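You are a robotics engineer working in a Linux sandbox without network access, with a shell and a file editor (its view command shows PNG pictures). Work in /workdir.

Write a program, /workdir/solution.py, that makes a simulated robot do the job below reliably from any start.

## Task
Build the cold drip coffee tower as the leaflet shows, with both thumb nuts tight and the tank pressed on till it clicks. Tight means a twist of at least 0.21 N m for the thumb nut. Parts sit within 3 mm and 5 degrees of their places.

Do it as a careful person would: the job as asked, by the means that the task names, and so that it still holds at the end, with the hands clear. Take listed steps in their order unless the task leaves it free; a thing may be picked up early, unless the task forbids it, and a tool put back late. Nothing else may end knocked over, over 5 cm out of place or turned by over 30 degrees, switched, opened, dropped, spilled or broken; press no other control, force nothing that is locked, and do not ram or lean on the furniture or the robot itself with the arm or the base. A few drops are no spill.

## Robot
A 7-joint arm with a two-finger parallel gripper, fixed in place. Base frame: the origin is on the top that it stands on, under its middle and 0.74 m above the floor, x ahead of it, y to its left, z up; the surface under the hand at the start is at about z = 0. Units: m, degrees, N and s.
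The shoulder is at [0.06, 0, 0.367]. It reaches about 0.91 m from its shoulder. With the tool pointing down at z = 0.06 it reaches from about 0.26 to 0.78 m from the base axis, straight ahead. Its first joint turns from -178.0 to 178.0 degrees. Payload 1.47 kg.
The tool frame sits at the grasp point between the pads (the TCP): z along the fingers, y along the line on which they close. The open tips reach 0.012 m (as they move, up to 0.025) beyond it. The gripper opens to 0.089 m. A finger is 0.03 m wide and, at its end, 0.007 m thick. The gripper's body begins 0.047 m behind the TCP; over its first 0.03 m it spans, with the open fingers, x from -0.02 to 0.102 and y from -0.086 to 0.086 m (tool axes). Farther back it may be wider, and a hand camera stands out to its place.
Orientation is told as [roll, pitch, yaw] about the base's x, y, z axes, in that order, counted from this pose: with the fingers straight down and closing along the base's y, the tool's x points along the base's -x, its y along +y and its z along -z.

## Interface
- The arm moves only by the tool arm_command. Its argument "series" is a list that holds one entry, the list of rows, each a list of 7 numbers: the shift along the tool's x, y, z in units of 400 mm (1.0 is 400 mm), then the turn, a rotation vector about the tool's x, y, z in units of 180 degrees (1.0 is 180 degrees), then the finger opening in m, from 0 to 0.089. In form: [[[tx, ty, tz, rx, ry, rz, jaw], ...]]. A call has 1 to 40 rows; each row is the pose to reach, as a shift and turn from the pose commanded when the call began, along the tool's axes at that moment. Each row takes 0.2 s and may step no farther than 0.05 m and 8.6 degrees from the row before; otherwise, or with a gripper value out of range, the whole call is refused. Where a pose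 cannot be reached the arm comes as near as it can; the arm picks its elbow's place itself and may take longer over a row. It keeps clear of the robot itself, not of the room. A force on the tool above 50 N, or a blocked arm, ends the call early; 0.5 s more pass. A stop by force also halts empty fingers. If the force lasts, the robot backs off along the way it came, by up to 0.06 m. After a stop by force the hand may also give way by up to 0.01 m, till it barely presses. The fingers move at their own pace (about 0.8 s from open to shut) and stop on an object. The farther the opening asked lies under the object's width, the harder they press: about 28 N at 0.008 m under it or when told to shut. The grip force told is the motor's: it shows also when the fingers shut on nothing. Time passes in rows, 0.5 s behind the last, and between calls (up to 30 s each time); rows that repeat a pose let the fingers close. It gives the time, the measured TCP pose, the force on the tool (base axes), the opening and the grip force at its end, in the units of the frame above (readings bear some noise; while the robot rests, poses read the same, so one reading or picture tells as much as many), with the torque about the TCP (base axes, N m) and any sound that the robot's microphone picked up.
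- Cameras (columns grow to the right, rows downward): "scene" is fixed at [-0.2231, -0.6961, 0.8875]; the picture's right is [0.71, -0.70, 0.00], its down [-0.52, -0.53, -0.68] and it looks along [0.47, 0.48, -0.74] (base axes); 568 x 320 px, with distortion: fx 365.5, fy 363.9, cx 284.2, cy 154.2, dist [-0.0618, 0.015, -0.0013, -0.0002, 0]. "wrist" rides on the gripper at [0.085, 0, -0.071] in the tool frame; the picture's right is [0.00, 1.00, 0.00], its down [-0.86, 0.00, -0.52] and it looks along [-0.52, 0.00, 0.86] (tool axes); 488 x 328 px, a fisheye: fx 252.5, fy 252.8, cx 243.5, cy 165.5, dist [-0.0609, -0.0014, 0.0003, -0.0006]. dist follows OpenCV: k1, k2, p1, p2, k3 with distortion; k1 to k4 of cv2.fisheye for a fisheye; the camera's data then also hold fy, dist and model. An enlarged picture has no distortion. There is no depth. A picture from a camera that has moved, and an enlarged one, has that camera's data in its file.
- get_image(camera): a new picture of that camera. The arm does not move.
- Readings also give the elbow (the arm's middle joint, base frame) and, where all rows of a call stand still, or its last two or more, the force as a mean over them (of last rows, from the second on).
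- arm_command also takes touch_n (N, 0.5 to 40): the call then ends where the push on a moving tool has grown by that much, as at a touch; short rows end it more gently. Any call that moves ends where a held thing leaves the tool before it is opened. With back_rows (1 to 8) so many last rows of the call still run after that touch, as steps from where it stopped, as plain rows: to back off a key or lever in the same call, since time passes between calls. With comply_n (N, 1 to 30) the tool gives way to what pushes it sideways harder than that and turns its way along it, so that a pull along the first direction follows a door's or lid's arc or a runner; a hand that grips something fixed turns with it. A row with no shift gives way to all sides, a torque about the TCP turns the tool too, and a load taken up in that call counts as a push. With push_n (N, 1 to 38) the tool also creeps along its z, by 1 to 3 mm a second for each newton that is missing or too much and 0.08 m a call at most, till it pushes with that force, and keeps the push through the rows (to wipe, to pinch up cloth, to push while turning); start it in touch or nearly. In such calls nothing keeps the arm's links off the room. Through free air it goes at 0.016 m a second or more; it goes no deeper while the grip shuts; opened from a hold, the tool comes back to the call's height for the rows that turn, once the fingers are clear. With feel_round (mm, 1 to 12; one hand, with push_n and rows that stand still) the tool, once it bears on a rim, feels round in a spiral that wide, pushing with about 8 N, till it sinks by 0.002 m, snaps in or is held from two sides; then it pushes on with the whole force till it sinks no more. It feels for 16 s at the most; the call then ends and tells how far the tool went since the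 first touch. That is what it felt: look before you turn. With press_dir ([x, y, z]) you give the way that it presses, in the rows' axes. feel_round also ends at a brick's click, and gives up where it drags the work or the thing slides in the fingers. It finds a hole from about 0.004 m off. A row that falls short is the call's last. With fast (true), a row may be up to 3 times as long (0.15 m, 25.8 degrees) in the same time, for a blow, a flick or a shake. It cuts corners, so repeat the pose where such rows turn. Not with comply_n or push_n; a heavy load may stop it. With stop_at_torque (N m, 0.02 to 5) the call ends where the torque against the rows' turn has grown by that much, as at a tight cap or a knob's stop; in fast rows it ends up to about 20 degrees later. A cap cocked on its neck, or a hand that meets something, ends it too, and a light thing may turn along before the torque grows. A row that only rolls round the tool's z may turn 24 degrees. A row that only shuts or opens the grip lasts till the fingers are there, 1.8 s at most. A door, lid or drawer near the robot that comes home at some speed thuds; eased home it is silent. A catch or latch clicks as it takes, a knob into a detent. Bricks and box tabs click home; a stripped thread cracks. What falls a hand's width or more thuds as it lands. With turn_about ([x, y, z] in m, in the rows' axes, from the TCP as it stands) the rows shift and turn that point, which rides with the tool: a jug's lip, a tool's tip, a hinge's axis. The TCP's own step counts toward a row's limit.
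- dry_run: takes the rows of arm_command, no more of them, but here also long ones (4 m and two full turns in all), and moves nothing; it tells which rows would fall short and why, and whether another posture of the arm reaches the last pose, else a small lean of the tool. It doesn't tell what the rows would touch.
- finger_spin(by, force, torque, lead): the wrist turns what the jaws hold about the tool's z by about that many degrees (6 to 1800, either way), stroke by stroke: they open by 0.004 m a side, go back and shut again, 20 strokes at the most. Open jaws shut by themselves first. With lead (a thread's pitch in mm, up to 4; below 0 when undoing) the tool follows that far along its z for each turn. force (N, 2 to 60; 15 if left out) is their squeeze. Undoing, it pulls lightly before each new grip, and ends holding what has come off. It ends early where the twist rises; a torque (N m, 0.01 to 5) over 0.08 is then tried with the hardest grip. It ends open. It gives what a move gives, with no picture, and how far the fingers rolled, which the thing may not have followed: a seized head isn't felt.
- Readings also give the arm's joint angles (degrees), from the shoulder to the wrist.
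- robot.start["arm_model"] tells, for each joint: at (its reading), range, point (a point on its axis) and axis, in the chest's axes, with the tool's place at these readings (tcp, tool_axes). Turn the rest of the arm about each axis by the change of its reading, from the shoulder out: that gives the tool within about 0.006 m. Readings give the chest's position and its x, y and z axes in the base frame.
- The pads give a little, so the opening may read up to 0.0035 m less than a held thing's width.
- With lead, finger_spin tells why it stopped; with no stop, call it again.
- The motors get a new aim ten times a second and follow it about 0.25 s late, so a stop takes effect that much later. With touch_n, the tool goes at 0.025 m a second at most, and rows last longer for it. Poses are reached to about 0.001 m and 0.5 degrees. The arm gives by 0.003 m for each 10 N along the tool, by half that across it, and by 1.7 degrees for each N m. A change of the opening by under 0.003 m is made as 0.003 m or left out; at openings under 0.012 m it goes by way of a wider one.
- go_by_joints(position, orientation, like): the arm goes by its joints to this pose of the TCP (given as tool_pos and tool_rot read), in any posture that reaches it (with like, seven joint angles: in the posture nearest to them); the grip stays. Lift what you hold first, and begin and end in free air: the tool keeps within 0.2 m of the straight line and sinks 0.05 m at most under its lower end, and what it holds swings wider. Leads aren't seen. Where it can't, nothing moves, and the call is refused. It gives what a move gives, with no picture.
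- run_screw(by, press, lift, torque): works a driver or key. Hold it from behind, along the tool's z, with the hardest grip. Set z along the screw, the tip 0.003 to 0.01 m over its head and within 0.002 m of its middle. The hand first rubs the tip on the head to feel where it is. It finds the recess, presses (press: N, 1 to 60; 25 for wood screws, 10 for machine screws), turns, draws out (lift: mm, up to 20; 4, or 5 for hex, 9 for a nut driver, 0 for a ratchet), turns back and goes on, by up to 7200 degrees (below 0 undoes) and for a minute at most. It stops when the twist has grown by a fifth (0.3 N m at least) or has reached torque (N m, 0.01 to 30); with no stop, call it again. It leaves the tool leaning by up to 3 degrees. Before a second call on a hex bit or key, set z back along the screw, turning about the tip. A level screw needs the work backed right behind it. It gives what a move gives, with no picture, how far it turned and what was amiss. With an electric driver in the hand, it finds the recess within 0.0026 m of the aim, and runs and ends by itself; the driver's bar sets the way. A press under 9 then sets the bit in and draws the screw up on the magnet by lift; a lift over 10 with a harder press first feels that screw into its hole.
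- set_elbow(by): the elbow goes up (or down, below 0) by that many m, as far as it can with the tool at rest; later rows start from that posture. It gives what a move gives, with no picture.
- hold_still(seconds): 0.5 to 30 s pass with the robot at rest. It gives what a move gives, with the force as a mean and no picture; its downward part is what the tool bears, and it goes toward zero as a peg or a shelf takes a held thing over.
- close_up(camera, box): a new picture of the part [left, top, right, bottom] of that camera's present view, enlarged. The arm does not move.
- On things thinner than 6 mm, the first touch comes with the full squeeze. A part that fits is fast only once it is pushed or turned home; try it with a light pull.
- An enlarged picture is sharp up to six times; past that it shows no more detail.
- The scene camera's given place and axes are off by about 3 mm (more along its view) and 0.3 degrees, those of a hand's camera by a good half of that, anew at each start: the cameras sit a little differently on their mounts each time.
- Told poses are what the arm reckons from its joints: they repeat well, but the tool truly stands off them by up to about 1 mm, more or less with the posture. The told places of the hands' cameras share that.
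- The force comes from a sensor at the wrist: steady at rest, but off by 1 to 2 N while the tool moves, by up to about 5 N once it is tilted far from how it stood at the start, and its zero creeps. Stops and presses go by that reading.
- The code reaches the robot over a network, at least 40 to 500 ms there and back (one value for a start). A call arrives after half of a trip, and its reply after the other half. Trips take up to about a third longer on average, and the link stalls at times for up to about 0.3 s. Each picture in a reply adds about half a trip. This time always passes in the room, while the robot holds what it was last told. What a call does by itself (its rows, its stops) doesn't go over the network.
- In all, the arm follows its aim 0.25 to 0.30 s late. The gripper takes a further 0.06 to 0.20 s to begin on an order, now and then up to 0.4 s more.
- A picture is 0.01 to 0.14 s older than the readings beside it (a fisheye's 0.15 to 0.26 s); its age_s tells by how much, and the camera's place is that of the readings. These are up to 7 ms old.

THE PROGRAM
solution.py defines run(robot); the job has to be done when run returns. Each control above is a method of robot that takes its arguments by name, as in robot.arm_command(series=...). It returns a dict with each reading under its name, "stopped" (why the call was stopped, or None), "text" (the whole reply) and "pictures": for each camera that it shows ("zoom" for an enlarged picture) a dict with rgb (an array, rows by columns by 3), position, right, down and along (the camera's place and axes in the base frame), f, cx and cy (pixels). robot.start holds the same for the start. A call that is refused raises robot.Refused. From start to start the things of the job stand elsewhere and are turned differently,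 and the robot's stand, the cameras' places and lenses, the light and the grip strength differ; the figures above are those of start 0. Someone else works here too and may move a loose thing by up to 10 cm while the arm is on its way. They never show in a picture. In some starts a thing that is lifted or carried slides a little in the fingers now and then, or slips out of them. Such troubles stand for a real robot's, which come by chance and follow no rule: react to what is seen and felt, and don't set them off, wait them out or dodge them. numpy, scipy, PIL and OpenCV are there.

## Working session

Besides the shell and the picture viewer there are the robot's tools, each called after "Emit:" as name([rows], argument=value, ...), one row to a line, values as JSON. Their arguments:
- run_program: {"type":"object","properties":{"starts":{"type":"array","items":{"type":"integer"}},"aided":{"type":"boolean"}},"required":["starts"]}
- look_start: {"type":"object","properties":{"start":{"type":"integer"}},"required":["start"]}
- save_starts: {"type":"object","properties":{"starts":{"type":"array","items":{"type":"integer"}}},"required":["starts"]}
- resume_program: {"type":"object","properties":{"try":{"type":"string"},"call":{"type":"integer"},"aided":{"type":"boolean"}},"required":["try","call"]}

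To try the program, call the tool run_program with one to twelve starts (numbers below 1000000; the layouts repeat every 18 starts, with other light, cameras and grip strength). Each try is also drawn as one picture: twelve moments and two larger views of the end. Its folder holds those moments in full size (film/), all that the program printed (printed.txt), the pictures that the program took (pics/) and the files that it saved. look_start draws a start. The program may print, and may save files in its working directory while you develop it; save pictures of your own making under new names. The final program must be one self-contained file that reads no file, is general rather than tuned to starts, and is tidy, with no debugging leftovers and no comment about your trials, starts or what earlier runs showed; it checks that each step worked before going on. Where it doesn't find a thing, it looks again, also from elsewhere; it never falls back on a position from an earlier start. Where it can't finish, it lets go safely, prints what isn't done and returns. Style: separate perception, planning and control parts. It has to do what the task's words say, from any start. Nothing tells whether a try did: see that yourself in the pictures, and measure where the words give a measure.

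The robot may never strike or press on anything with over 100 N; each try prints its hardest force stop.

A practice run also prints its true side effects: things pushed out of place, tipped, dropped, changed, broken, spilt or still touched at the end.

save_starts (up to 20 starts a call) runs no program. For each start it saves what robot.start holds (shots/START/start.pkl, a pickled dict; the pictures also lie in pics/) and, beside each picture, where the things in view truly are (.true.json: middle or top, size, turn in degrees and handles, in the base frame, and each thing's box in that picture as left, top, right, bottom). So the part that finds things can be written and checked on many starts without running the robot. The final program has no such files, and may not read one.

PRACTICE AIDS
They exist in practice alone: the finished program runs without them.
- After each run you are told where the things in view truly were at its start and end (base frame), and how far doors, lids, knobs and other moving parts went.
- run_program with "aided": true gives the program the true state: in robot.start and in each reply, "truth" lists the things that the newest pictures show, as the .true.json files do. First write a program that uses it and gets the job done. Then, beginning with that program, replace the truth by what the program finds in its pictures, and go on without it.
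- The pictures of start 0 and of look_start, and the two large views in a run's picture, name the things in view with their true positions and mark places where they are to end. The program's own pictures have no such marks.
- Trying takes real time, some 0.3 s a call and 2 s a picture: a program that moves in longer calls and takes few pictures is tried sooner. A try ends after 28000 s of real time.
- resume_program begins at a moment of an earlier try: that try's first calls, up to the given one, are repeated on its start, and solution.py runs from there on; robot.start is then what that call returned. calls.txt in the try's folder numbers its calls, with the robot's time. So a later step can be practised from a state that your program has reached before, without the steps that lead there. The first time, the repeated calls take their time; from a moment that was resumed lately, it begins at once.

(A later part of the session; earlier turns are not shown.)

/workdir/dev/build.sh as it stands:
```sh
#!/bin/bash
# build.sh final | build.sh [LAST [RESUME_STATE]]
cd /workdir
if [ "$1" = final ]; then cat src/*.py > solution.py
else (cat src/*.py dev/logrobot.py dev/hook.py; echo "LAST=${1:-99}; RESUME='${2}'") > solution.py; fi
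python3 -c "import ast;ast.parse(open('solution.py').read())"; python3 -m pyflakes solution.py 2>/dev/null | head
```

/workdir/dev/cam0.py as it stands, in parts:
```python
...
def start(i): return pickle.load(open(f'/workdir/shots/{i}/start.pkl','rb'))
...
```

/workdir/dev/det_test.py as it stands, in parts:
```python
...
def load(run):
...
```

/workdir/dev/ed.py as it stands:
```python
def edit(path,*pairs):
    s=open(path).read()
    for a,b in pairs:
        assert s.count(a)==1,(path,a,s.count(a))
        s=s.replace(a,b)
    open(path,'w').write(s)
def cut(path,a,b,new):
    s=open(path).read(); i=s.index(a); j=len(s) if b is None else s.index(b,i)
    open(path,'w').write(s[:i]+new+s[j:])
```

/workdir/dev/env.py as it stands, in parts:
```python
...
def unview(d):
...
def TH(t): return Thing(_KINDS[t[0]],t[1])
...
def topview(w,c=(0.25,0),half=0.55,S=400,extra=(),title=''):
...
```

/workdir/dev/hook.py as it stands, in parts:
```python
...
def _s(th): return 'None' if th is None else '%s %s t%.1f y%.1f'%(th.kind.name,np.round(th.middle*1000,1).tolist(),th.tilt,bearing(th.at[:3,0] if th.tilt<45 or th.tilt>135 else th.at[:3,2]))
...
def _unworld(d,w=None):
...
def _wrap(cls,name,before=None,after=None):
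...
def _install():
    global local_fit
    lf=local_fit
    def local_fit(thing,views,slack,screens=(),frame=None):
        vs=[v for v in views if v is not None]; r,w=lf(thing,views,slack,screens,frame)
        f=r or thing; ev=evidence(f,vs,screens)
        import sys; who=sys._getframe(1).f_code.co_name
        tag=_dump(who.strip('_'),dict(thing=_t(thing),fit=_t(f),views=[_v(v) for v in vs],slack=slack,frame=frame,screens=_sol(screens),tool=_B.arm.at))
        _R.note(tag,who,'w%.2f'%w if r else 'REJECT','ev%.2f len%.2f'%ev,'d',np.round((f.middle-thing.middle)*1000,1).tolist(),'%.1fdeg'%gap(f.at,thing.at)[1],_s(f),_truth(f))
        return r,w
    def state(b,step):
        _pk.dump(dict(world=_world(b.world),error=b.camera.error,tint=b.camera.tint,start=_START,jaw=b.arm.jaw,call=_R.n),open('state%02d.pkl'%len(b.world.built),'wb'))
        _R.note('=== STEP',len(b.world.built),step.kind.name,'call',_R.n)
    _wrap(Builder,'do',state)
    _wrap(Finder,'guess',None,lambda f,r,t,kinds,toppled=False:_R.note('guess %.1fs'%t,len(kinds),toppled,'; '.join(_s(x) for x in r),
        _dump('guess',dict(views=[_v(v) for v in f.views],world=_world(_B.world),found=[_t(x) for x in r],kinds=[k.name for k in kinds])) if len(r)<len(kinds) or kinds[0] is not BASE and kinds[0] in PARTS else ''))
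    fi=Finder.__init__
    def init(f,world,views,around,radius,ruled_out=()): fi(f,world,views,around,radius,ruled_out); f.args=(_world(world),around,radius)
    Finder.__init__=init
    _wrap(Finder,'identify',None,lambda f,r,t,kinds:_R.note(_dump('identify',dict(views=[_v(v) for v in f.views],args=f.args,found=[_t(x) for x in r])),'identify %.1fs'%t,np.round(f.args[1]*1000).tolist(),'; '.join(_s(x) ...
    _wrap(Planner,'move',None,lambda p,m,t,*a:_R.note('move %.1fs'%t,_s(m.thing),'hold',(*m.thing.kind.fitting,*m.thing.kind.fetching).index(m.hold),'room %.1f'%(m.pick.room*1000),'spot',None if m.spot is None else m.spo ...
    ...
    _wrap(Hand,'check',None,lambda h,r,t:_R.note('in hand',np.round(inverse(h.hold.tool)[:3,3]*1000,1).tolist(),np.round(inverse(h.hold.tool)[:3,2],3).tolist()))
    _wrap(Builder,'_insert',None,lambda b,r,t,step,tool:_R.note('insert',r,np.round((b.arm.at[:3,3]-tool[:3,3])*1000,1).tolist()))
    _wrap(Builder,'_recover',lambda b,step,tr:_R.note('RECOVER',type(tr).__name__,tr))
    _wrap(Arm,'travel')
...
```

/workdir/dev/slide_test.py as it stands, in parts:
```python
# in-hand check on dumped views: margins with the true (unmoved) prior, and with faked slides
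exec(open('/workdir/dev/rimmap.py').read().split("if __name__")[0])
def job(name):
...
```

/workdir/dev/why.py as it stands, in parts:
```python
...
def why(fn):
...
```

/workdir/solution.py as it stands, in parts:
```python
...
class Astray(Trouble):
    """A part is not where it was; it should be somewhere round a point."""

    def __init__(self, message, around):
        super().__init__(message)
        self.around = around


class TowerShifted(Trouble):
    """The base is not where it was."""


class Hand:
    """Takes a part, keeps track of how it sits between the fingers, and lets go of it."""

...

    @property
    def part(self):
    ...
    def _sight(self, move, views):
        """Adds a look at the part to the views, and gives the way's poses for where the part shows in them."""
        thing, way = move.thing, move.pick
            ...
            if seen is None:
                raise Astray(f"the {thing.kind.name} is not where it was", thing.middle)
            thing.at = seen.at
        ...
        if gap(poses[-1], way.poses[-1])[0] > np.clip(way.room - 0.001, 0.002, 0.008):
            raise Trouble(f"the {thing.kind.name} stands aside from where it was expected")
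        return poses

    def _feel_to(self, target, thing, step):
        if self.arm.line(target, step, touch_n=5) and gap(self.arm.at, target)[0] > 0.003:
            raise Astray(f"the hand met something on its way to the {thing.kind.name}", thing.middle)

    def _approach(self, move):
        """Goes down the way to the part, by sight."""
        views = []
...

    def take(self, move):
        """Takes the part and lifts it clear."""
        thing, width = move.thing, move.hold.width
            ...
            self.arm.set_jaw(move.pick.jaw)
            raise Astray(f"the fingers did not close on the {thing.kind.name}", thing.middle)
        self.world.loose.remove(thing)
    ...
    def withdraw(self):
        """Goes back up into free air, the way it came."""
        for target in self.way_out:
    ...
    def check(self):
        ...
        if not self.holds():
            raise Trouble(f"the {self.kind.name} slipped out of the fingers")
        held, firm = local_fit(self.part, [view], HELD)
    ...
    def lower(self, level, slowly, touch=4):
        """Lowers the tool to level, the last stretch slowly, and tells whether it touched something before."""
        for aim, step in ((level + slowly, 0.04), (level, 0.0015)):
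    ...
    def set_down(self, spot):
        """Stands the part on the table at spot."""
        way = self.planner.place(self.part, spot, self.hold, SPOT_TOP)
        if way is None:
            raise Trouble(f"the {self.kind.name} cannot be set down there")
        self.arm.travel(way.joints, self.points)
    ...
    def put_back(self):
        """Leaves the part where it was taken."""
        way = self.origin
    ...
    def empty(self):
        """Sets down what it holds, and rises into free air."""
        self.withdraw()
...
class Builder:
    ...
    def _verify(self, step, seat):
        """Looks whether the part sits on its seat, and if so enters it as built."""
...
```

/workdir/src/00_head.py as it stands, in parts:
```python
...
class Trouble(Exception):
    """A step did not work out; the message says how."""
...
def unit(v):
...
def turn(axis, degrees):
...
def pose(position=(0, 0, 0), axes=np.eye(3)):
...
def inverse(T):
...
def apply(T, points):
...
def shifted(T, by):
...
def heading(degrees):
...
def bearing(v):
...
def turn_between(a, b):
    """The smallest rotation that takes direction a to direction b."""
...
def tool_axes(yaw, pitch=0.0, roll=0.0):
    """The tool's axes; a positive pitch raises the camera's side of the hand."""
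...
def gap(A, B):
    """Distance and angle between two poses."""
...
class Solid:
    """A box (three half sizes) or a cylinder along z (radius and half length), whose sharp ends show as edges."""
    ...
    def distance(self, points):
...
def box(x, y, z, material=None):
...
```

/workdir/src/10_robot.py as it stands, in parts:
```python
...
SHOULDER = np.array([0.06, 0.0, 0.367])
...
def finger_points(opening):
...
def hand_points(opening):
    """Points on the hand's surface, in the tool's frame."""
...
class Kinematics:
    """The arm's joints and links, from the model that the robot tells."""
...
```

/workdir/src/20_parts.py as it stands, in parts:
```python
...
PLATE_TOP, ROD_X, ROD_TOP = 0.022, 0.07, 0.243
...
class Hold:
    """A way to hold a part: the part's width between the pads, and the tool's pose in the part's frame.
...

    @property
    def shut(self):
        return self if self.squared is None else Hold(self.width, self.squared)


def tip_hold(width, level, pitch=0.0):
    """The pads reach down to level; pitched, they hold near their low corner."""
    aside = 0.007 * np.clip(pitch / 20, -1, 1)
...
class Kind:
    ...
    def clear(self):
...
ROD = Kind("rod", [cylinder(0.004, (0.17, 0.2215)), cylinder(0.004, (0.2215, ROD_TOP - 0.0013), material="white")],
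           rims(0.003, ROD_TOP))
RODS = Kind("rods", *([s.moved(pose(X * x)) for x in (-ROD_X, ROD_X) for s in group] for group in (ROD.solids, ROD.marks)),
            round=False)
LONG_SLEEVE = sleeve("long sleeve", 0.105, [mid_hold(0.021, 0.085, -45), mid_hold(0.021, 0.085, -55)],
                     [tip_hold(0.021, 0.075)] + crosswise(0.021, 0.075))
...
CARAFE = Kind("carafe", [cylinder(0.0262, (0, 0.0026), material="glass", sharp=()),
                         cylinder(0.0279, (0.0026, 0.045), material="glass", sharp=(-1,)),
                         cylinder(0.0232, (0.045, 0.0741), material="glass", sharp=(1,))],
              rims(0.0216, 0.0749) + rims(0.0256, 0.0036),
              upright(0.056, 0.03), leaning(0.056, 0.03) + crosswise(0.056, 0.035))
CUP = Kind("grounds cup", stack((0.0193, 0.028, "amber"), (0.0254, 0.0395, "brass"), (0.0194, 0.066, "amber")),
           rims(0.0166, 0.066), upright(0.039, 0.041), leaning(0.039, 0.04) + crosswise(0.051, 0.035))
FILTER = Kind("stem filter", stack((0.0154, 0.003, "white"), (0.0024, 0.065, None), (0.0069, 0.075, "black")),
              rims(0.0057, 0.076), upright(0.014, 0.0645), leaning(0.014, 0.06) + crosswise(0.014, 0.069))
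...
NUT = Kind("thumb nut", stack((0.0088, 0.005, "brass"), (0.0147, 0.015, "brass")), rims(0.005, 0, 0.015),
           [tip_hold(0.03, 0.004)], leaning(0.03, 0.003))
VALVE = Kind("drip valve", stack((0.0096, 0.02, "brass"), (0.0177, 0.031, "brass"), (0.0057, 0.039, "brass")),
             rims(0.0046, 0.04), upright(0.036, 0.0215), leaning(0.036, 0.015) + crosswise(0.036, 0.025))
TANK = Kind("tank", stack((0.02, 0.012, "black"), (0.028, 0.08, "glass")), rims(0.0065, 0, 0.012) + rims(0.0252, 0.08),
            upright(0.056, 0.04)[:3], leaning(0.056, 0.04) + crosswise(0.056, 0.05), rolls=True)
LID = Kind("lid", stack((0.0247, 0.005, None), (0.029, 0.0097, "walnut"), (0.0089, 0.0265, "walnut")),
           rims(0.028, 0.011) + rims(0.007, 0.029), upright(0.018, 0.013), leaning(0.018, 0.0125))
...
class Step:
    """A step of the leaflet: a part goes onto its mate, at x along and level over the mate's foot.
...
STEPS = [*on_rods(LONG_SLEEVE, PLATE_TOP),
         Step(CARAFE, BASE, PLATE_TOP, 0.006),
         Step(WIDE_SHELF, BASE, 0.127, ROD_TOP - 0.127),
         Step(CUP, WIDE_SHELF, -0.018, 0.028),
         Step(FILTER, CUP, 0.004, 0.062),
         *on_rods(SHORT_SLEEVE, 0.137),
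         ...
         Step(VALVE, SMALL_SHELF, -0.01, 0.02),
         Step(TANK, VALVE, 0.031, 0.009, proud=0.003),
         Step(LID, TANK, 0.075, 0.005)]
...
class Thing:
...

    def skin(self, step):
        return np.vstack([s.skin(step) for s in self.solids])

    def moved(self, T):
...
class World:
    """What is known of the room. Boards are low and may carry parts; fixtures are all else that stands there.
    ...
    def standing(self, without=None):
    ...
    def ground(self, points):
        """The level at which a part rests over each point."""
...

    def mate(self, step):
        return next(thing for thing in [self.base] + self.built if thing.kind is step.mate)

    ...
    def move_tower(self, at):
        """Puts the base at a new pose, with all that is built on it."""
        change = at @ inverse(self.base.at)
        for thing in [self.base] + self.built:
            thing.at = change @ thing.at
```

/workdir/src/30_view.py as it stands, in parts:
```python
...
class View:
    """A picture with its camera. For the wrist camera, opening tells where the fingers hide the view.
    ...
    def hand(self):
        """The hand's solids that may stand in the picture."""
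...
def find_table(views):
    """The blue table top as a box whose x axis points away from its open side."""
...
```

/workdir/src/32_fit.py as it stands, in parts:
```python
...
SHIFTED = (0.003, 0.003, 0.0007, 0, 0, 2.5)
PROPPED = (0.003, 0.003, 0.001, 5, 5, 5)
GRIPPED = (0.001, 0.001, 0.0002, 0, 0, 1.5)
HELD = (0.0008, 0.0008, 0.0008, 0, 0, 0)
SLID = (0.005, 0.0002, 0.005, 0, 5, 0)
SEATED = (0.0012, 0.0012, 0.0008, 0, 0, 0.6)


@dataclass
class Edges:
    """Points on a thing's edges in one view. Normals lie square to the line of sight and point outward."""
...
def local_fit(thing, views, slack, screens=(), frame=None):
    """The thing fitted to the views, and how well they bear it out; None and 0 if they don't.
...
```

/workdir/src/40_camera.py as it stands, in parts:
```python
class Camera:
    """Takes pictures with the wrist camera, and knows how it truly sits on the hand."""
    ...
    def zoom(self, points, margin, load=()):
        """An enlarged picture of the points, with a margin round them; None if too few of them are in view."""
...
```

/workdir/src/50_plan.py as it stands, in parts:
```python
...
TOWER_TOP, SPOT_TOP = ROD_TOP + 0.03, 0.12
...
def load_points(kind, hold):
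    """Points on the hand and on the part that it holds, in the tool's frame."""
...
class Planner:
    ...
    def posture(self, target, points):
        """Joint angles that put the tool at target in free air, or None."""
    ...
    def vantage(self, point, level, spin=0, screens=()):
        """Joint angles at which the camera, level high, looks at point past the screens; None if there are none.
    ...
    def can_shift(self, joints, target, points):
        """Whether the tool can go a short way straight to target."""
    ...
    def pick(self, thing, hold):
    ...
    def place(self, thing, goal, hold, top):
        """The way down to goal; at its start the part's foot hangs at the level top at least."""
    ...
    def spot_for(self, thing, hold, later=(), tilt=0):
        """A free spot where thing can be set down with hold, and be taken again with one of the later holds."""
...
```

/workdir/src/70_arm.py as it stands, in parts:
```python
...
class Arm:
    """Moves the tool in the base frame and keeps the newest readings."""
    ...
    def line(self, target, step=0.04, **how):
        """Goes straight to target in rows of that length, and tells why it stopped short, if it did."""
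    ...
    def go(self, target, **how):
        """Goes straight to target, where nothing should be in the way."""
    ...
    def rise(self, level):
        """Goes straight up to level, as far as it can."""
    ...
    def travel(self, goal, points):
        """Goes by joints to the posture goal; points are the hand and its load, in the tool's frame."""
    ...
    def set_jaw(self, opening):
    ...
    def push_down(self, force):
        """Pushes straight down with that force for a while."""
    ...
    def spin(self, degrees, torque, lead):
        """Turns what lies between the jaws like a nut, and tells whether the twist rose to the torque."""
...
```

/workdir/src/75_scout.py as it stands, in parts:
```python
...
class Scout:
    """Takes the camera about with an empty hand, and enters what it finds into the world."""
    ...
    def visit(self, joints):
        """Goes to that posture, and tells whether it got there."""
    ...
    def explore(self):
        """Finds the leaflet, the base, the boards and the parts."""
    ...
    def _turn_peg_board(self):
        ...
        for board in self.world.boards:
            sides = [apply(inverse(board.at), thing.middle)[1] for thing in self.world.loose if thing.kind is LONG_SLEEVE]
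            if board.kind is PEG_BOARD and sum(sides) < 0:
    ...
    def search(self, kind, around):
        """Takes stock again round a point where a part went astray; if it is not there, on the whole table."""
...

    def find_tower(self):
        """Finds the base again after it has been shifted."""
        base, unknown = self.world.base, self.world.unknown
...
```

```bash
cd /workdir && cat > src/80_hand.py <<'EOF'


# ======================================================================================
# Control: taking parts and setting them down
# ======================================================================================

class Astray(Trouble):
    """A part is not where it was; it should be somewhere round a point."""

    def __init__(self, message, around):
        super().__init__(message)
        self.around = around


class TowerShifted(Trouble):
    """The base is not where it was."""


class Hand:
    """Takes a part, keeps track of how it sits between the fingers, and lets go of it."""

    def __init__(self, arm, camera, planner):
        self.arm, self.camera, self.planner, self.world = arm, camera, planner, planner.world
        self.kind = self.hold = self.first_hold = self.origin = None
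        self.way_out, self.free_level = [], 0.0

    @property
    def part(self):
        return Thing(self.kind, self.arm.at @ inverse(self.hold.tool))

    @property
    def points(self):
        return load_points(self.kind, self.hold)

    def look(self, thing):
        return self.camera.zoom(thing.skin(0.01), 0.012)

    def _sight(self, move, views):
        """Adds a look at the part to the views, and gives the way's poses for where the part shows in them."""
        thing, way = move.thing, move.pick
        view = self.look(thing)
        if view is not None:
            views.append(view)
            slack = PROPPED if thing.propped else SHIFTED
            seen, _ = local_fit(Thing(thing.kind, way.at), views, slack, self.world.standing(thing))
            if seen is None:
                raise Astray(f"the {thing.kind.name} is not where it was", thing.middle)
            thing.at = seen.at
        poses = [(thing.at if views else way.at) @ inverse(way.at) @ T for T in way.poses]
        if gap(poses[-1], way.poses[-1])[0] > np.clip(way.room - 0.001, 0.002, 0.008):
            raise Trouble(f"the {thing.kind.name} stands aside from where it was expected")
        return poses

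    def _feel_to(self, target, thing, step):
        if self.arm.line(target, step, touch_n=5) and gap(self.arm.at, target)[0] > 0.003:
            raise Astray(f"the hand met something on its way to the {thing.kind.name}", thing.middle)

    def _approach(self, move):
        """Goes down the way to the part, by sight."""
        views = []
        self.arm.set_jaw(move.pick.jaw)
        self.arm.travel(move.pick.joints, hand_points(move.pick.jaw)[::3])
        poses = self._sight(move, views)
        self.way_out = poses[-2::-1]
        for target in poses[1:-1]:
            self._feel_to(target, move.thing, 0.04)
        poses = self._sight(move, views)
        if gap(self.arm.aim, poses[-2])[0] > 0.0015:
            self.arm.go(poses[-2])
        self._feel_to(poses[-1], move.thing, 0.003)
        self.way_out = poses[-2::-1]

    def _gripped(self, thing, hold):
        """Where the part is once the pads have shut on it: midway between them, and on the ground as before."""
        view, across, planned = self.look(thing), self.arm.at[:3, 1] * (1, 1, 0), thing.at @ hold.tool
        centred = shifted(planned, across * (across @ (self.arm.at - planned)[:3, 3])) @ inverse(hold.shut.tool)
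        part = self.world.grounded(Thing(thing.kind, centred))
        return local_fit(part, [view], GRIPPED, self.world.standing())[0] or part

    def take(self, move):
        """Takes the part and lifts it clear."""
        thing, width = move.thing, move.hold.width
        self._approach(move)
        self.arm.set_jaw(width - 0.012)
        self.arm.rest()
        if not -0.006 < self.arm.opening - width < 0.005:
            self.arm.set_jaw(move.pick.jaw)
            raise Astray(f"the fingers did not close on the {thing.kind.name}", thing.middle)
        self.world.loose.remove(thing)
        self.hold = self.first_hold = Hold(width, inverse(self._gripped(thing, move.hold).at) @ self.arm.at)
        self.kind, self.origin = thing.kind, move.pick
        self.withdraw()
        self.check()

    def withdraw(self):
        """Goes back up into free air, the way it came."""
        for target in self.way_out:
            if target[2, 3] > self.arm.at[2, 3] + 0.002:
                self.arm.go(target)
        self.arm.rise(self.free_level)
        self.way_out, self.free_level = [], 0.0

    def holds(self):
        return self.hold is not None and self.arm.opening > self.hold.width - 0.007

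    def check(self):
        """Looks how the part sits in the fingers by now. Depth is hard to tell, so it takes a clear sign to change it."""
        view, part = self.look(self.part), self.part
        if not self.holds():
            raise Trouble(f"the {self.kind.name} slipped out of the fingers")
        if view is None:
            return
        held, firm = local_fit(part, [view], HELD, frame=pose(part.middle, turn_between(Z, part.middle - view.eye)))
        slid, loose = local_fit(part, [view], SLID, frame=self.arm.at)
        stirred = held is None or gap(held.at, part.at)[0] > 0.0008
        seen = slid if loose > firm + (0.04 if stirred else 0.25) else held
        if seen is not None and gap(seen.at, part.at)[0] > 0.0005:
            self.hold = Hold(self.hold.width, inverse(seen.at) @ self.arm.at)

    def sits_badly(self):
        shift, angle = gap(self.hold.tool, self.first_hold.tool)
        return shift > 0.006 or angle > 7

    def lower(self, level, slowly, touch=4):
        """Lowers the tool to level, the last stretch slowly, and tells whether it touched something before."""
        for aim, step in ((level + slowly, 0.04), (level, 0.0015)):
            drop = self.arm.aim[2, 3] - aim
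            if drop > 0.002 and self.arm.line(shifted(self.arm.aim, -Z * drop), step, touch_n=touch):
                return True
        return False

    def let_go(self, jaw):
        """Opens the fingers and gives the part as it was left. From then on, withdrawing takes the fingers well over it."""
        part = self.part
        self.arm.set_jaw(jaw)
        self.kind = self.hold = None
        lowest = apply(self.arm.at, finger_points(0.0))[:, 2].min()
        self.free_level = self.arm.at[2, 3] + max(s.top for s in part.solids) + 0.025 - lowest
        return part

    def set_down(self, spot):
        """Stands the part on the table at spot."""
        way = self.planner.place(self.part, spot, self.hold, SPOT_TOP)
        if way is None:
            raise Trouble(f"the {self.kind.name} cannot be set down there")
        self.arm.travel(way.joints, self.points)
        self.check()
        tool = way.at @ self.hold.tool
        self.arm.go(shifted(tool, Z * (way.poses[0][2, 3] - tool[2, 3])))
        self.way_out = [self.arm.aim]
        self.lower(tool[2, 3] - 0.012, slowly=0.024)
        self.world.loose.append(Thing(self.let_go(way.jaw).kind, way.at))
        self.withdraw()

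    def put_back(self):
        """Leaves the part where it was taken."""
        way = self.origin
        self.arm.travel(way.joints, self.points)
        self.way_out = way.poses[-2::-1]
        for target in way.poses[1:]:
            if self.arm.line(target, 0.005, touch_n=4):
                break
        self.world.loose.append(Thing(self.let_go(way.jaw).kind, way.at))
        self.withdraw()

    def empty(self):
        """Sets down what it holds, and rises into free air."""
        self.withdraw()
        if self.holds():
            spot = self.planner.spot_for(self.part, self.hold)
            self.put_back() if spot is None else self.set_down(spot)
EOF
cat > src/85_fitter.py <<'EOF'


# ======================================================================================
# Control: building parts in
# ======================================================================================

# Small steps aside, along the tool's x and y, at which a part that meets a rim is tried.
PROBES = sorted((0.0012 * (a * X + b * heading(60)) for a in range(-2, 3) for b in range(-2, 3) if abs(a + b) < 3),
                key=lambda aside: np.linalg.norm(aside * (1, 1.25, 0) + 0.0001 * X))


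class Fitter:
    """Brings the part in the hand onto its seat, fastens it, and looks whether it sits right."""
    TIGHT, PITCH, STROKE = 0.3, 1.25, 140

    def __init__(self, hand):
        self.hand, self.arm, self.camera, self.planner, self.world = hand, hand.arm, hand.camera, hand.planner, hand.world

    def _side_looks(self, spots):
        """Enlarged pictures of the spots (a point and a margin each) from both sides of the present pose."""
        hover, views = self.arm.aim, []
        aside = unit(hover[:3, 1] * (1, 1, 0)) * 0.04
        for look in [T for T in (shifted(hover, aside), shifted(hover, -aside))
                     if self.planner.can_shift(self.arm.joints, T, self.hand.points)] or [hover]:
            self.arm.go(look)
            views += [self.camera.zoom(point, margin, self.hand.part.solids) for point, margin in spots]
        return views

    def _sight_seat(self, step):
        """The step's seat, as the camera shows it from here. The tower is moved as far as it is seen to have moved."""
        base, mate = self.world.base, self.world.mate(step)
        mouth = apply(step.seat(mate), Z * step.depth)
        if mate is base:
            model, floor = Thing(RODS, base.at), 0.172
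            views = self._side_looks([(apply(base.at, (x, 0, ROD_TOP - 0.008)), 0.024) for x in (-ROD_X, ROD_X)])
        else:
            model, floor = mate, mouth[2] - 0.03
            views = self._side_looks([(mouth, 0.04)])
        screens = [box((-2, 2), (-2, 2), (-1, floor))] + [s for t in self.world.built if t is not mate for s in t.solids]
        seen, _ = local_fit(model, views, SHIFTED, screens)
        if seen is None:
            raise TowerShifted(f"the {mate.kind.name} is not where it was")
        self.world.move_tower(seen.at @ inverse(model.at) @ base.at)
        seat = step.seat(Thing(mate.kind, seen.at))
        if step.x:
            rod = Thing(ROD, seen.at @ pose(X * step.x))
            seat = shifted(seat, (local_fit(rod, views, SEATED, screens)[0] or rod).middle - rod.middle)
        return seat

    def _insert(self, step, tool):
        """Lowers the part till it rests on its seat, where the tool is at the pose tool, and tells whether it got there."""
        rest, mouth, rim = tool[2, 3] + step.proud, tool[2, 3] + step.depth, -np.inf
        deep = mouth > rest + 0.012
        probed = mouth - 0.006 if deep else rest - 0.004

        def entered():
            level = self.arm.at[2, 3]
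            return level < (mouth - 0.004 if deep else rest + 0.0022) or level < rim - 0.0038 or not self.hand.holds()

        for count, aside in enumerate(PROBES):
            if count:
                rim = max(rim, self.arm.at[2, 3])
                self.arm.rise(max(rim + 0.003, mouth + 0.003))
                self.arm.go(shifted(tool, turn(Z, bearing(tool[:3, 1]) - 90) @ aside + Z * (self.arm.aim - tool)[2, 3]))
            for touch in (4, 8):
                if not entered():
                    self.hand.lower(probed, slowly=mouth + 0.006 - probed, touch=touch)
            if entered():
                break
        else:
            return False
        for touch in (6, 10) * deep:
            if self.arm.at[2, 3] > rest + 0.0015 and self.hand.holds():
                self.hand.lower(rest - 0.005, slowly=0.013, touch=touch)
        return not deep or self.arm.at[2, 3] < rest + 0.005

    def _press(self, clicks):
        """Presses the tank on, ever harder, till more than that many clicks have been heard; tells whether they have."""
        for force in (12, 24, 32, 38, 38):
            if self.arm.clicks == clicks and self.hand.holds():
                self.arm.push_down(force)
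        return self.arm.clicks > clicks

    def build_in(self, step):
        """Brings the part in the hand to its seat, and lets go of it there."""
        seat = step.seat(self.world.mate(step))
        way = self.planner.place(self.hand.part, seat, self.hand.hold, TOWER_TOP)
        if way is None:
            raise Trouble(f"the {step.kind.name} is not held so that it can be built in")
        clicks = self.arm.clicks
        for _ in range(2):
            self.arm.travel(way.joints, self.hand.points)
            sighted = self._sight_seat(step)
            self.hand.check()
            if self.hand.sits_badly():
                raise Trouble(f"the {step.kind.name} has slid in the fingers")
            tool = sighted @ inverse(seat) @ way.at @ self.hand.hold.tool
            self.arm.go(shifted(tool, Z * (way.poses[0] - way.poses[-1])[2, 3]))
            self.hand.free_level = self.arm.aim[2, 3]
            if self._insert(step, tool) and (step.kind is not TANK or self._press(clicks)):
                break
            self.hand.withdraw()
        else:
            raise Trouble(f"the {step.kind.name} does not go onto its seat")
        hover = self.hand.free_level
        self.hand.let_go(way.jaw)
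        self.hand.free_level = max(hover, self.hand.free_level)
        return sighted

    def _nut_grip(self, nut, rise=0.0):
        """The tool's pose at the start of a stroke."""
        axes = tool_axes(bearing(nut.middle - SHOULDER) + 180 + self.STROKE / 2)
        return pose(nut.at[:3, 3] + Z * (NUT.fitting[0].tool[2, 3] + rise), axes)

    def reach_nut(self, nut):
        """Brings the open fingers from elsewhere round a nut that sits on its rod."""
        jaw = NUT.fitting[0].width + 0.018
        joints = self.planner.posture(self._nut_grip(nut, 0.08), hand_points(jaw)[::3])
        if joints is None:
            raise Trouble("the hand cannot get at the thumb nut")
        self.arm.set_jaw(jaw)
        self.arm.travel(joints, hand_points(jaw)[::3])
        self.hand.free_level = self.arm.aim[2, 3]
        self.hand.lower(self._nut_grip(nut)[2, 3], slowly=0.02)

    def tighten(self, seat, level):
        """Turns the nut that sits level over seat till it is tight. Each stroke is set on it by sight."""
        nut = Thing(NUT, shifted(seat, Z * level))
        for _ in range(30):
            views = [self.hand.look(nut)]
            self.arm.go(self._nut_grip(nut))
            views.append(self.hand.look(nut))
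            seen, _ = local_fit(nut, views, SEATED)
            seen = seen or local_fit(nut, views, LOOSENED)[0]
            if seen is None:
                raise Astray("the thumb nut is not on its rod", nut.middle)
            if gap(self._nut_grip(seen), self.arm.aim)[0] > 0.0006:
                self.arm.go(self._nut_grip(seen))
            if self.arm.spin(self.STROKE, self.TIGHT, self.PITCH) and seen.at[2, 3] < seat[2, 3] + 0.0025:
                return shifted(seat, (seen.at - seat)[:3, 3] * (1, 1, 0))
            nut = Thing(NUT, shifted(seen.at, -Z * 0.001 * self.PITCH * self.STROKE / 360))
        raise Trouble("the thumb nut does not get tight")

    def sits_right(self, step, seat, views):
        """Whether the views show the part on its seat; if so it is entered as built."""
        part = Thing(step.kind, seat)
        seen, _ = local_fit(part, views, SEATED if step.x or not step.kind.round else LEANING, self.world.standing())
        if seen is None:
            return False
        off = seen.middle - part.middle
        if np.hypot(*off[:2]) > (0.0045 if step.x else 0.003) or abs(off[2]) > 0.0025 or seen.tilt > 3.5:
            return False
        self.world.built.append(Thing(step.kind, shifted(seat, off * (1, 1, 0))))
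        return True

    def leave(self, step, seat):
        """Takes the open hand up and away, and tells whether the part is seen on its seat on the way."""
        part = Thing(step.kind, seat)
        self.arm.rise(self.arm.aim[2, 3] + 0.02)
        views = [self.hand.look(part)]
        self.hand.withdraw()
        return self.sits_right(step, seat, views + [self.hand.look(part)])
EOF
cat > src/90_build.py <<'EOF'


# ======================================================================================
# Control: the job
# ======================================================================================

class Builder:
    """Carries out the leaflet's steps, and gets over what goes wrong in them."""

    def __init__(self, robot):
        pictures = robot.start["pictures"]
        self.world = World(find_table([View(pictures["scene"]), View(pictures["wrist"], robot.start["opening"])]))
        self.planner = Planner(Kinematics(robot.start), self.world)
        self.arm = Arm(robot, self.planner)
        self.camera = Camera(robot, self.arm)
        self.scout = Scout(self.arm, self.camera, self.planner)
        self.hand = Hand(self.arm, self.camera, self.planner)
        self.fitter = Fitter(self.hand)

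    def _finish(self, step, seat, level):
        """Fastens a part that the open fingers stand round, level over its seat, and leaves it."""
        if step.kind is NUT:
            seat = self.fitter.tighten(seat, level)
        if not self.fitter.leave(step, seat):
            raise Astray(f"the {step.kind.name} is not on its seat", seat[:3, 3])

    def _attempt(self, step):
        """Makes the next move toward the step's end."""
        if not self.world.loose_of(step.kind):
            self.scout.search(step.kind, self.world.base.middle)
        if not self.world.loose_of(step.kind):
            raise Trouble(f"the {step.kind.name} is not to be found")
        move = self.planner.move(self.world.loose_of(step.kind), step.seat(self.world.mate(step)))
        self.hand.take(move)
        if move.spot is not None:
            self.hand.set_down(move.spot)
        elif self.hand.sits_badly():
            raise Trouble(f"the {step.kind.name} has slid in the fingers")
        else:
            self._finish(step, self.fitter.build_in(step), step.proud)

    def _look_at_seat(self, step):
        """Looks from two sides for a part that was lost over its seat, and tells whether it is there.

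        One that sits right is entered as built; a nut on its rod is tightened; one that sits badly is entered as loose."""
        seat = step.seat(self.world.mate(step))
        part = Thing(step.kind, shifted(seat, Z * step.proud / 2))
        views = self.scout.views_round(part)
        if step.kind not in (NUT, TANK) and self.fitter.sits_right(step, seat, views):
            return True
        seen, _ = local_fit(part, views, LOOSENED if step.x else TIPPED, self.world.standing())
        if seen is not None and step.kind is NUT:
            self.fitter.reach_nut(seen)
            self._finish(step, seat, (seen.at - seat)[2, 3])
        elif seen is not None:
            self.world.loose.append(seen)
        return seen is not None

    def _recover(self, step, trouble):
        """Gets the hand free and the world right again."""
        around = getattr(trouble, "around", None)
        self.arm.rest()
        if self.hand.hold is not None and not self.hand.holds():
            around = self.hand.let_go(self.hand.hold.width + 0.01).middle
        self.hand.empty()
        seat = step.seat(self.world.mate(step))
        over_seat = around is not None and np.linalg.norm((around - seat[:3, 3])[:2]) < 0.05
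        if isinstance(trouble, TowerShifted) or over_seat:
            self.scout.find_tower()
        if around is not None and not (over_seat and self._look_at_seat(step)):
            self.scout.search(step.kind, around)

    def do(self, step):
        done, troubles = len(self.world.built) + 1, []
        for _ in range(12):
            try:
                if troubles:
                    self._recover(step, troubles.pop())
                if len(self.world.built) < done:
                    self._attempt(step)
            except Trouble as trouble:
                print(f"Trying again: {trouble}.")
                troubles.append(trouble)
            if len(self.world.built) == done:
                return
        raise Trouble(f"the {step.kind.name} could not be built in")


def run(robot):
    builder = None
    try:
        builder = Builder(robot)
        builder.scout.explore()
        for step in STEPS:
            builder.do(step)
        print("The tower is built.")
    except (Trouble, robot.Refused) as trouble:
        left = STEPS[len(builder.world.built) if builder else 0:]
        print(f"Stopped: {trouble}. Not built in: {', '.join(step.kind.name for step in left)}.")
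    if builder:
        with suppress(Trouble, robot.Refused):
            builder.hand.empty()
EOF
cat > /tmp/e2.py <<'EOF'
import sys; sys.path.insert(0,'/workdir/dev')
from ed import edit,cut
edit('src/32_fit.py',('''GRIPPED = (0.001, 0.001, 0.0002, 0, 0, 1.5)
HELD = (0.0008, 0.0008, 0.0008, 0, 0, 0)''','''GRIPPED = (0.001, 0.001, 0, 0, 0, 1.5)
HELD = (0.0008, 0.0008, 0, 0, 0, 0)'''),('''SEATED = (0.0012, 0.0012, 0.0008, 0, 0, 0.6)
''','''SEATED = (0.0012, 0.0012, 0.0008, 0, 0, 0.6)
LEANING = (0.001, 0.001, 0.001, 2, 2, 0)
LOOSENED = (0.002, 0.002, 0.004, 0, 0, 0)
TIPPED = (0.003, 0.003, 0.004, 5, 5, 2)
'''))
edit('src/20_parts.py',('''    def skin(self, step):
        return np.vstack([s.skin(step) for s in self.solids])
''','''    @property
    def propped(self):
        return min(abs(self.tilt - tilt) for tilt in (0, 90, 180)) > 5

    def skin(self, step):
        return np.vstack([s.skin(step) for s in self.solids])
'''),('''    def mate(self, step):
''','''    def grounded(self, thing):
        """The thing set exactly on the ground, if it is near it."""
        over = thing.skin(0.004)[:, 2].min() - self.ground(thing.middle)
        return Thing(thing.kind, shifted(thing.at, -Z * over * (abs(over) < 0.0025)))

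    def loose_of(self, kind):
        return [thing for thing in self.loose if thing.kind is kind]

    def mate(self, step):
'''),('''        """Puts the base at a new pose, with all that is built on it."""
        change = at @ inverse(self.base.at)
''','''        """Slides the base over the table to a new pose, with all that is built on it."""
        change = shifted(at, Z * (self.base.at - at)[2, 3]) @ inverse(self.base.at)
'''),('Step(TANK, VALVE, 0.031, 0.009, proud=0.003)','Step(TANK, VALVE, 0.031, 0.009, proud=0.002)'))
edit('src/75_scout.py',('''    def find_tower(self):
''','''    def views_round(self, thing):
        """Enlarged pictures of a part on the tower, from two sides."""
        top = apply(thing.at, Z * (thing.kind.height + 0.002))
        screens = [s for s in self.world.standing() if s.distance(top) > 0.005]
        return [self.camera.zoom(thing.skin(0.01), 0.02) for spin in (-45, 45)
                if self.visit(self.planner.vantage(top, 0.48, spin, screens))]

    def find_tower(self):
'''),('''[apply(inverse(board.at), thing.middle)[1] for thing in self.world.loose if thing.kind is LONG_SLEEVE]''','''[apply(inverse(board.at), thing.middle)[1] for thing in self.world.loose_of(LONG_SLEEVE)]'''))
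edit('dev/hook.py',("_wrap(Builder,'_insert',None,lambda b,r,t,step,tool:","_wrap(Fitter,'_insert',None,lambda b,r,t,step,tool:"))
EOF
python3 /tmp/e2.py; dev/build.sh
```

```text
(no output)
```

```bash
cd /workdir && export OMP_NUM_THREADS=1 OPENBLAS_NUM_THREADS=1 && cat > /tmp/t1.py <<'EOF'
exec(open('/workdir/dev/env.py').read())
import collections
R=collections.defaultdict(list)
for f in sorted(glob.glob('/workdir/runs/01[67]*/d*_verify.pkl')):
    d=pickle.load(open(f,'rb')); th=TH(d['thing'])
    if th.kind not in (CARAFE,CUP,FILTER,VALVE,TANK,LID) or not d['views']: continue
    vs=[unview(v) for v in d['views']]; sc=[Solid(*s) for s in d['screens']]
    seen,w=local_fit(th,vs,LEANING,sc)
    R[th.kind.name].append(f.split('start')[1][:2]+':'+('None' if seen is None else '%.1f/%.1f/t%.1f'%(np.hypot(*(seen.middle-th.middle)[:2])*1000,(seen.middle-th.middle)[2]*1000,seen.tilt)))
for k,v in R.items(): print(k,' '.join(v))
EOF
python3 /tmp/t1.py
```

```text
carafe 23:1.0/-0.7/t0.1 28:1.1/-0.5/t0.4 30:0.8/-0.1/t1.7 72:0.1/1.2/t1.6 73:0.7/0.1/t0.7 74:0.8/-0.7/t0.3 75:0.6/0.1/t0.1 79:0.7/-0.8/t0.1 85:1.3/-0.5/t0.3 87:0.8/-0.4/t0.1
grounds cup 28:1.4/0.6/t0.3 72:1.0/-0.1/t0.4 73:0.4/0.5/t0.4 74:1.1/0.4/t0.7 75:1.0/0.5/t0.3 79:1.1/0.7/t0.3 85:0.6/-0.1/t0.6 87:1.3/1.4/t0.2
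stem filter 28:0.8/-0.1/t1.2 72:0.0/-1.4/t0.4 73:0.7/-0.4/t0.7 74:0.3/-0.2/t0.5 75:0.2/-0.8/t0.4 79:0.4/-2.1/t1.0 85:0.0/0.0/t0.6 87:1.1/-1.1/t0.5
drip valve 28:1.0/0.4/t0.1 72:1.1/1.0/t0.2 73:0.8/0.1/t0.5 75:0.7/0.8/t0.5 79:0.3/0.9/t0.2 85:1.2/-0.4/t0.2
tank 72:0.6/-1.4/t0.4 73:0.2/0.0/t0.1 75:1.5/0.5/t0.0 79:0.6/-1.1/t0.6 85:0.6/0.3/t0.4
lid 72:0.3/-0.1/t0.5 73:None 73:None 73:None 75:1.0/-0.4/t0.9 79:0.9/-0.2/t0.2 85:None 85:None 85:None
```

```bash
cd /workdir && cat dev/why.py dev/plan_test.py; ls runs/017_start83 runs/017_start89 | grep state
```

```text
exec(open('/workdir/dev/plan_test.py').read().split("if __name__")[0])
import collections
WHY=collections.Counter()
def _prof(frame,event,arg):
    if event=='return' and frame.f_code.co_name in('way','follow','passable','posture'):
        bad=arg is None or arg is False or isinstance(arg,np.bool_) and not arg
        WHY[(frame.f_code.co_name,frame.f_lineno,'bad' if bad else 'ok')]+=1
def why(fn):
    WHY.clear(); sys.setprofile(_prof)
    try: r=fn()
    except Trouble as e: r=e
    sys.setprofile(None); L=open('/workdir/src/50_plan.py').read().split('\n')
    for k,n in sorted(WHY.items()): print('  ',k,n,L[k[1]-2].strip()[:90] if k[2]=='bad' else '')
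    return r
def upto(i,n):
    s,w=world_of(i)
    for step in STEPS[:n]:
        c=[t for t in w.loose if t.kind is step.kind]
        if c: w.loose.remove(c[0])
        w.built.append(Thing(step.kind,step.seat(w.mate(step))))
    return w,Planner(Kinematics(s),w)
exec(open('/workdir/dev/env.py').read())
import json,time,re
def world_of(i):
    s=start(i); P=s['pictures']; table=find_table([View(P['scene']),View(P['wrist'],OPEN)]); seen={}
    for cam in ['scene','wrist']:
        for th in json.load(open(f'shots/{i}/pics/000_{cam}.true.json'))['things']: seen[(th['name'],tuple(th['centre']))]=th
    for f in sorted(glob.glob('runs/*/survey.pkl')):
        if int(f.split('start')[1].split('/')[0])%18==i:
            for th in pickle.load(open(f,'rb'))['truth']:
                if th['name'] in ('leaflet','parts board') or not any(k[0]==th['name'] and np.linalg.norm(np.subtract(k[1],th['centre']))<0.01 for k in seen): seen[(th['name'],tuple(th['centre']))]=th
    w=true_world(table,seen.values()); w.unknown=0.09; return s,w
def play(name,s,w):
    pl=Planner(Kinematics(s),w); q=np.array(s['joint angles']); out=[]; t0=time.time()
    for step in STEPS[len(w.built):]:
        kind=step.kind; seat=step.seat(w.mate(step))
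        try:
            for n in range(4):
                c=[t for t in w.loose if t.kind is kind]
                if not c: break
                m=pl.move(c,seat); th=m.thing; k=(*th.kind.fitting,*th.kind.fetching).index(m.hold)
                r1=pl.route(q,m.pick.joints,hand_points(m.pick.jaw)[::3]); w.loose.remove(th)
                place=pl.place(th,seat,m.hold.shut,TOWER_TOP) if m.spot is None else pl.place(th,m.spot,m.hold.shut,SPOT_TOP)
                r2=pl.route(m.pick.joints,place.joints,load_points(th.kind,m.hold.shut)); q=place.joints
                out.append('%s%s h%d %.0f/%.0f'%(th.kind.name[:7],'' if m.spot is None else '*',k,m.pick.room*1000,place.room*1000))
                if m.spot is None: break
                w.loose.append(Thing(th.kind,m.spot))
        except Trouble as e: out.append('!!! %s: %s'%(kind.name,e))
        w.built.append(Thing(kind,seat))
    print(name,'%.0fs'%(time.time()-t0),' | '.join(x for x in out if os.environ.get('ALL') or '*' in x or '!!!' in x or not ' h0' in x or re.search(r' h\d+ [0-5]/|/[0-4]$',x)),flush=True)
def one(a):
    if a.isdigit(): play(a,*world_of(int(a)))
    else: d=pickle.load(open(a,'rb')); play(a,d['start'],_unworld(d['world']))
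if __name__=='__main__':
    from multiprocessing import Pool
    with Pool(2) as p: p.map(one,sys.argv[1:],1)
state00.pkl
state01.pkl
state02.pkl
state00.pkl
state01.pkl
state02.pkl
```

```bash
cd /workdir && export OMP_NUM_THREADS=1 OPENBLAS_NUM_THREADS=1 && cat > /tmp/t2.py <<'EOF'
exec(open('/workdir/dev/why.py').read())
ims=[]
for r,f in (('83','state02'),('89','state02'),('74','end'),('87','end')):
    d=pickle.load(open(f'runs/017_start{r}/{f}.pkl','rb')); w=_unworld(d['world']); pl=Planner(Kinematics(d['start']),w)
    step=STEPS[len(w.built)]; seat=step.seat(w.mate(step)); ths=w.loose_of(step.kind)
    print(r,step.kind.name,_s(w.base),[_s(t) for t in ths])
    print(why(lambda:pl.move(ths,seat)))
    ims.append(topview(w,c=(0.2,-0.05),half=0.5,S=450,title=r))
cv2.imwrite('dev/v.png',np.vstack([np.hstack(ims[:2]),np.hstack(ims[2:])]))
EOF
python3 /tmp/t2.py
```

```text
83 carafe base [140.9, -231.4, 121.7] t0.0 y136.9 ['carafe [149.4, -606.0, 37.1] t0.0 y-0.0']
   ('follow', 108, 'bad') 12 return start
   ('way', 188, 'bad') 108 else:
   ('way', 198, 'bad') 12 joints = self.follow(poses, others)
the hand cannot bring the carafe to its place
89 carafe base [175.6, -183.5, 121.7] t0.0 y76.3 ['carafe [245.7, -350.6, 37.2] t0.0 y-0.0']
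   ('follow', 108, 'bad') 8 return start
   ('way', 188, 'bad') 112 else:
   ('way', 198, 'bad') 8 joints = self.follow(poses, others)
the hand cannot bring the carafe to its place
74 short sleeve base [275.3, -115.6, 121.3] t0.0 y51.6 ['short sleeve [587.8, -123.2, 9.7] t90.0 y133.5']
   ('follow', 107, 'ok') 8 
   ('way', 178, 'bad') 262 if lowest < 0.0005:
   ('way', 188, 'bad') 28 else:
   ('way', 198, 'ok') 8 
the hand cannot get at the short sleeve
87 collar base [277.5, -89.3, 121.8] t0.0 y81.4 ['collar [460.0, 317.1, 11.9] t90.0 y1.6']
   ('follow', 107, 'ok') 20 
   ('follow', 108, 'bad') 3 return start
   ('way', 178, 'bad') 240 if lowest < 0.0005:
   ('way', 198, 'bad') 3 joints = self.follow(poses, others)
   ('way', 198, 'ok') 20 
the hand cannot get at the collar
```

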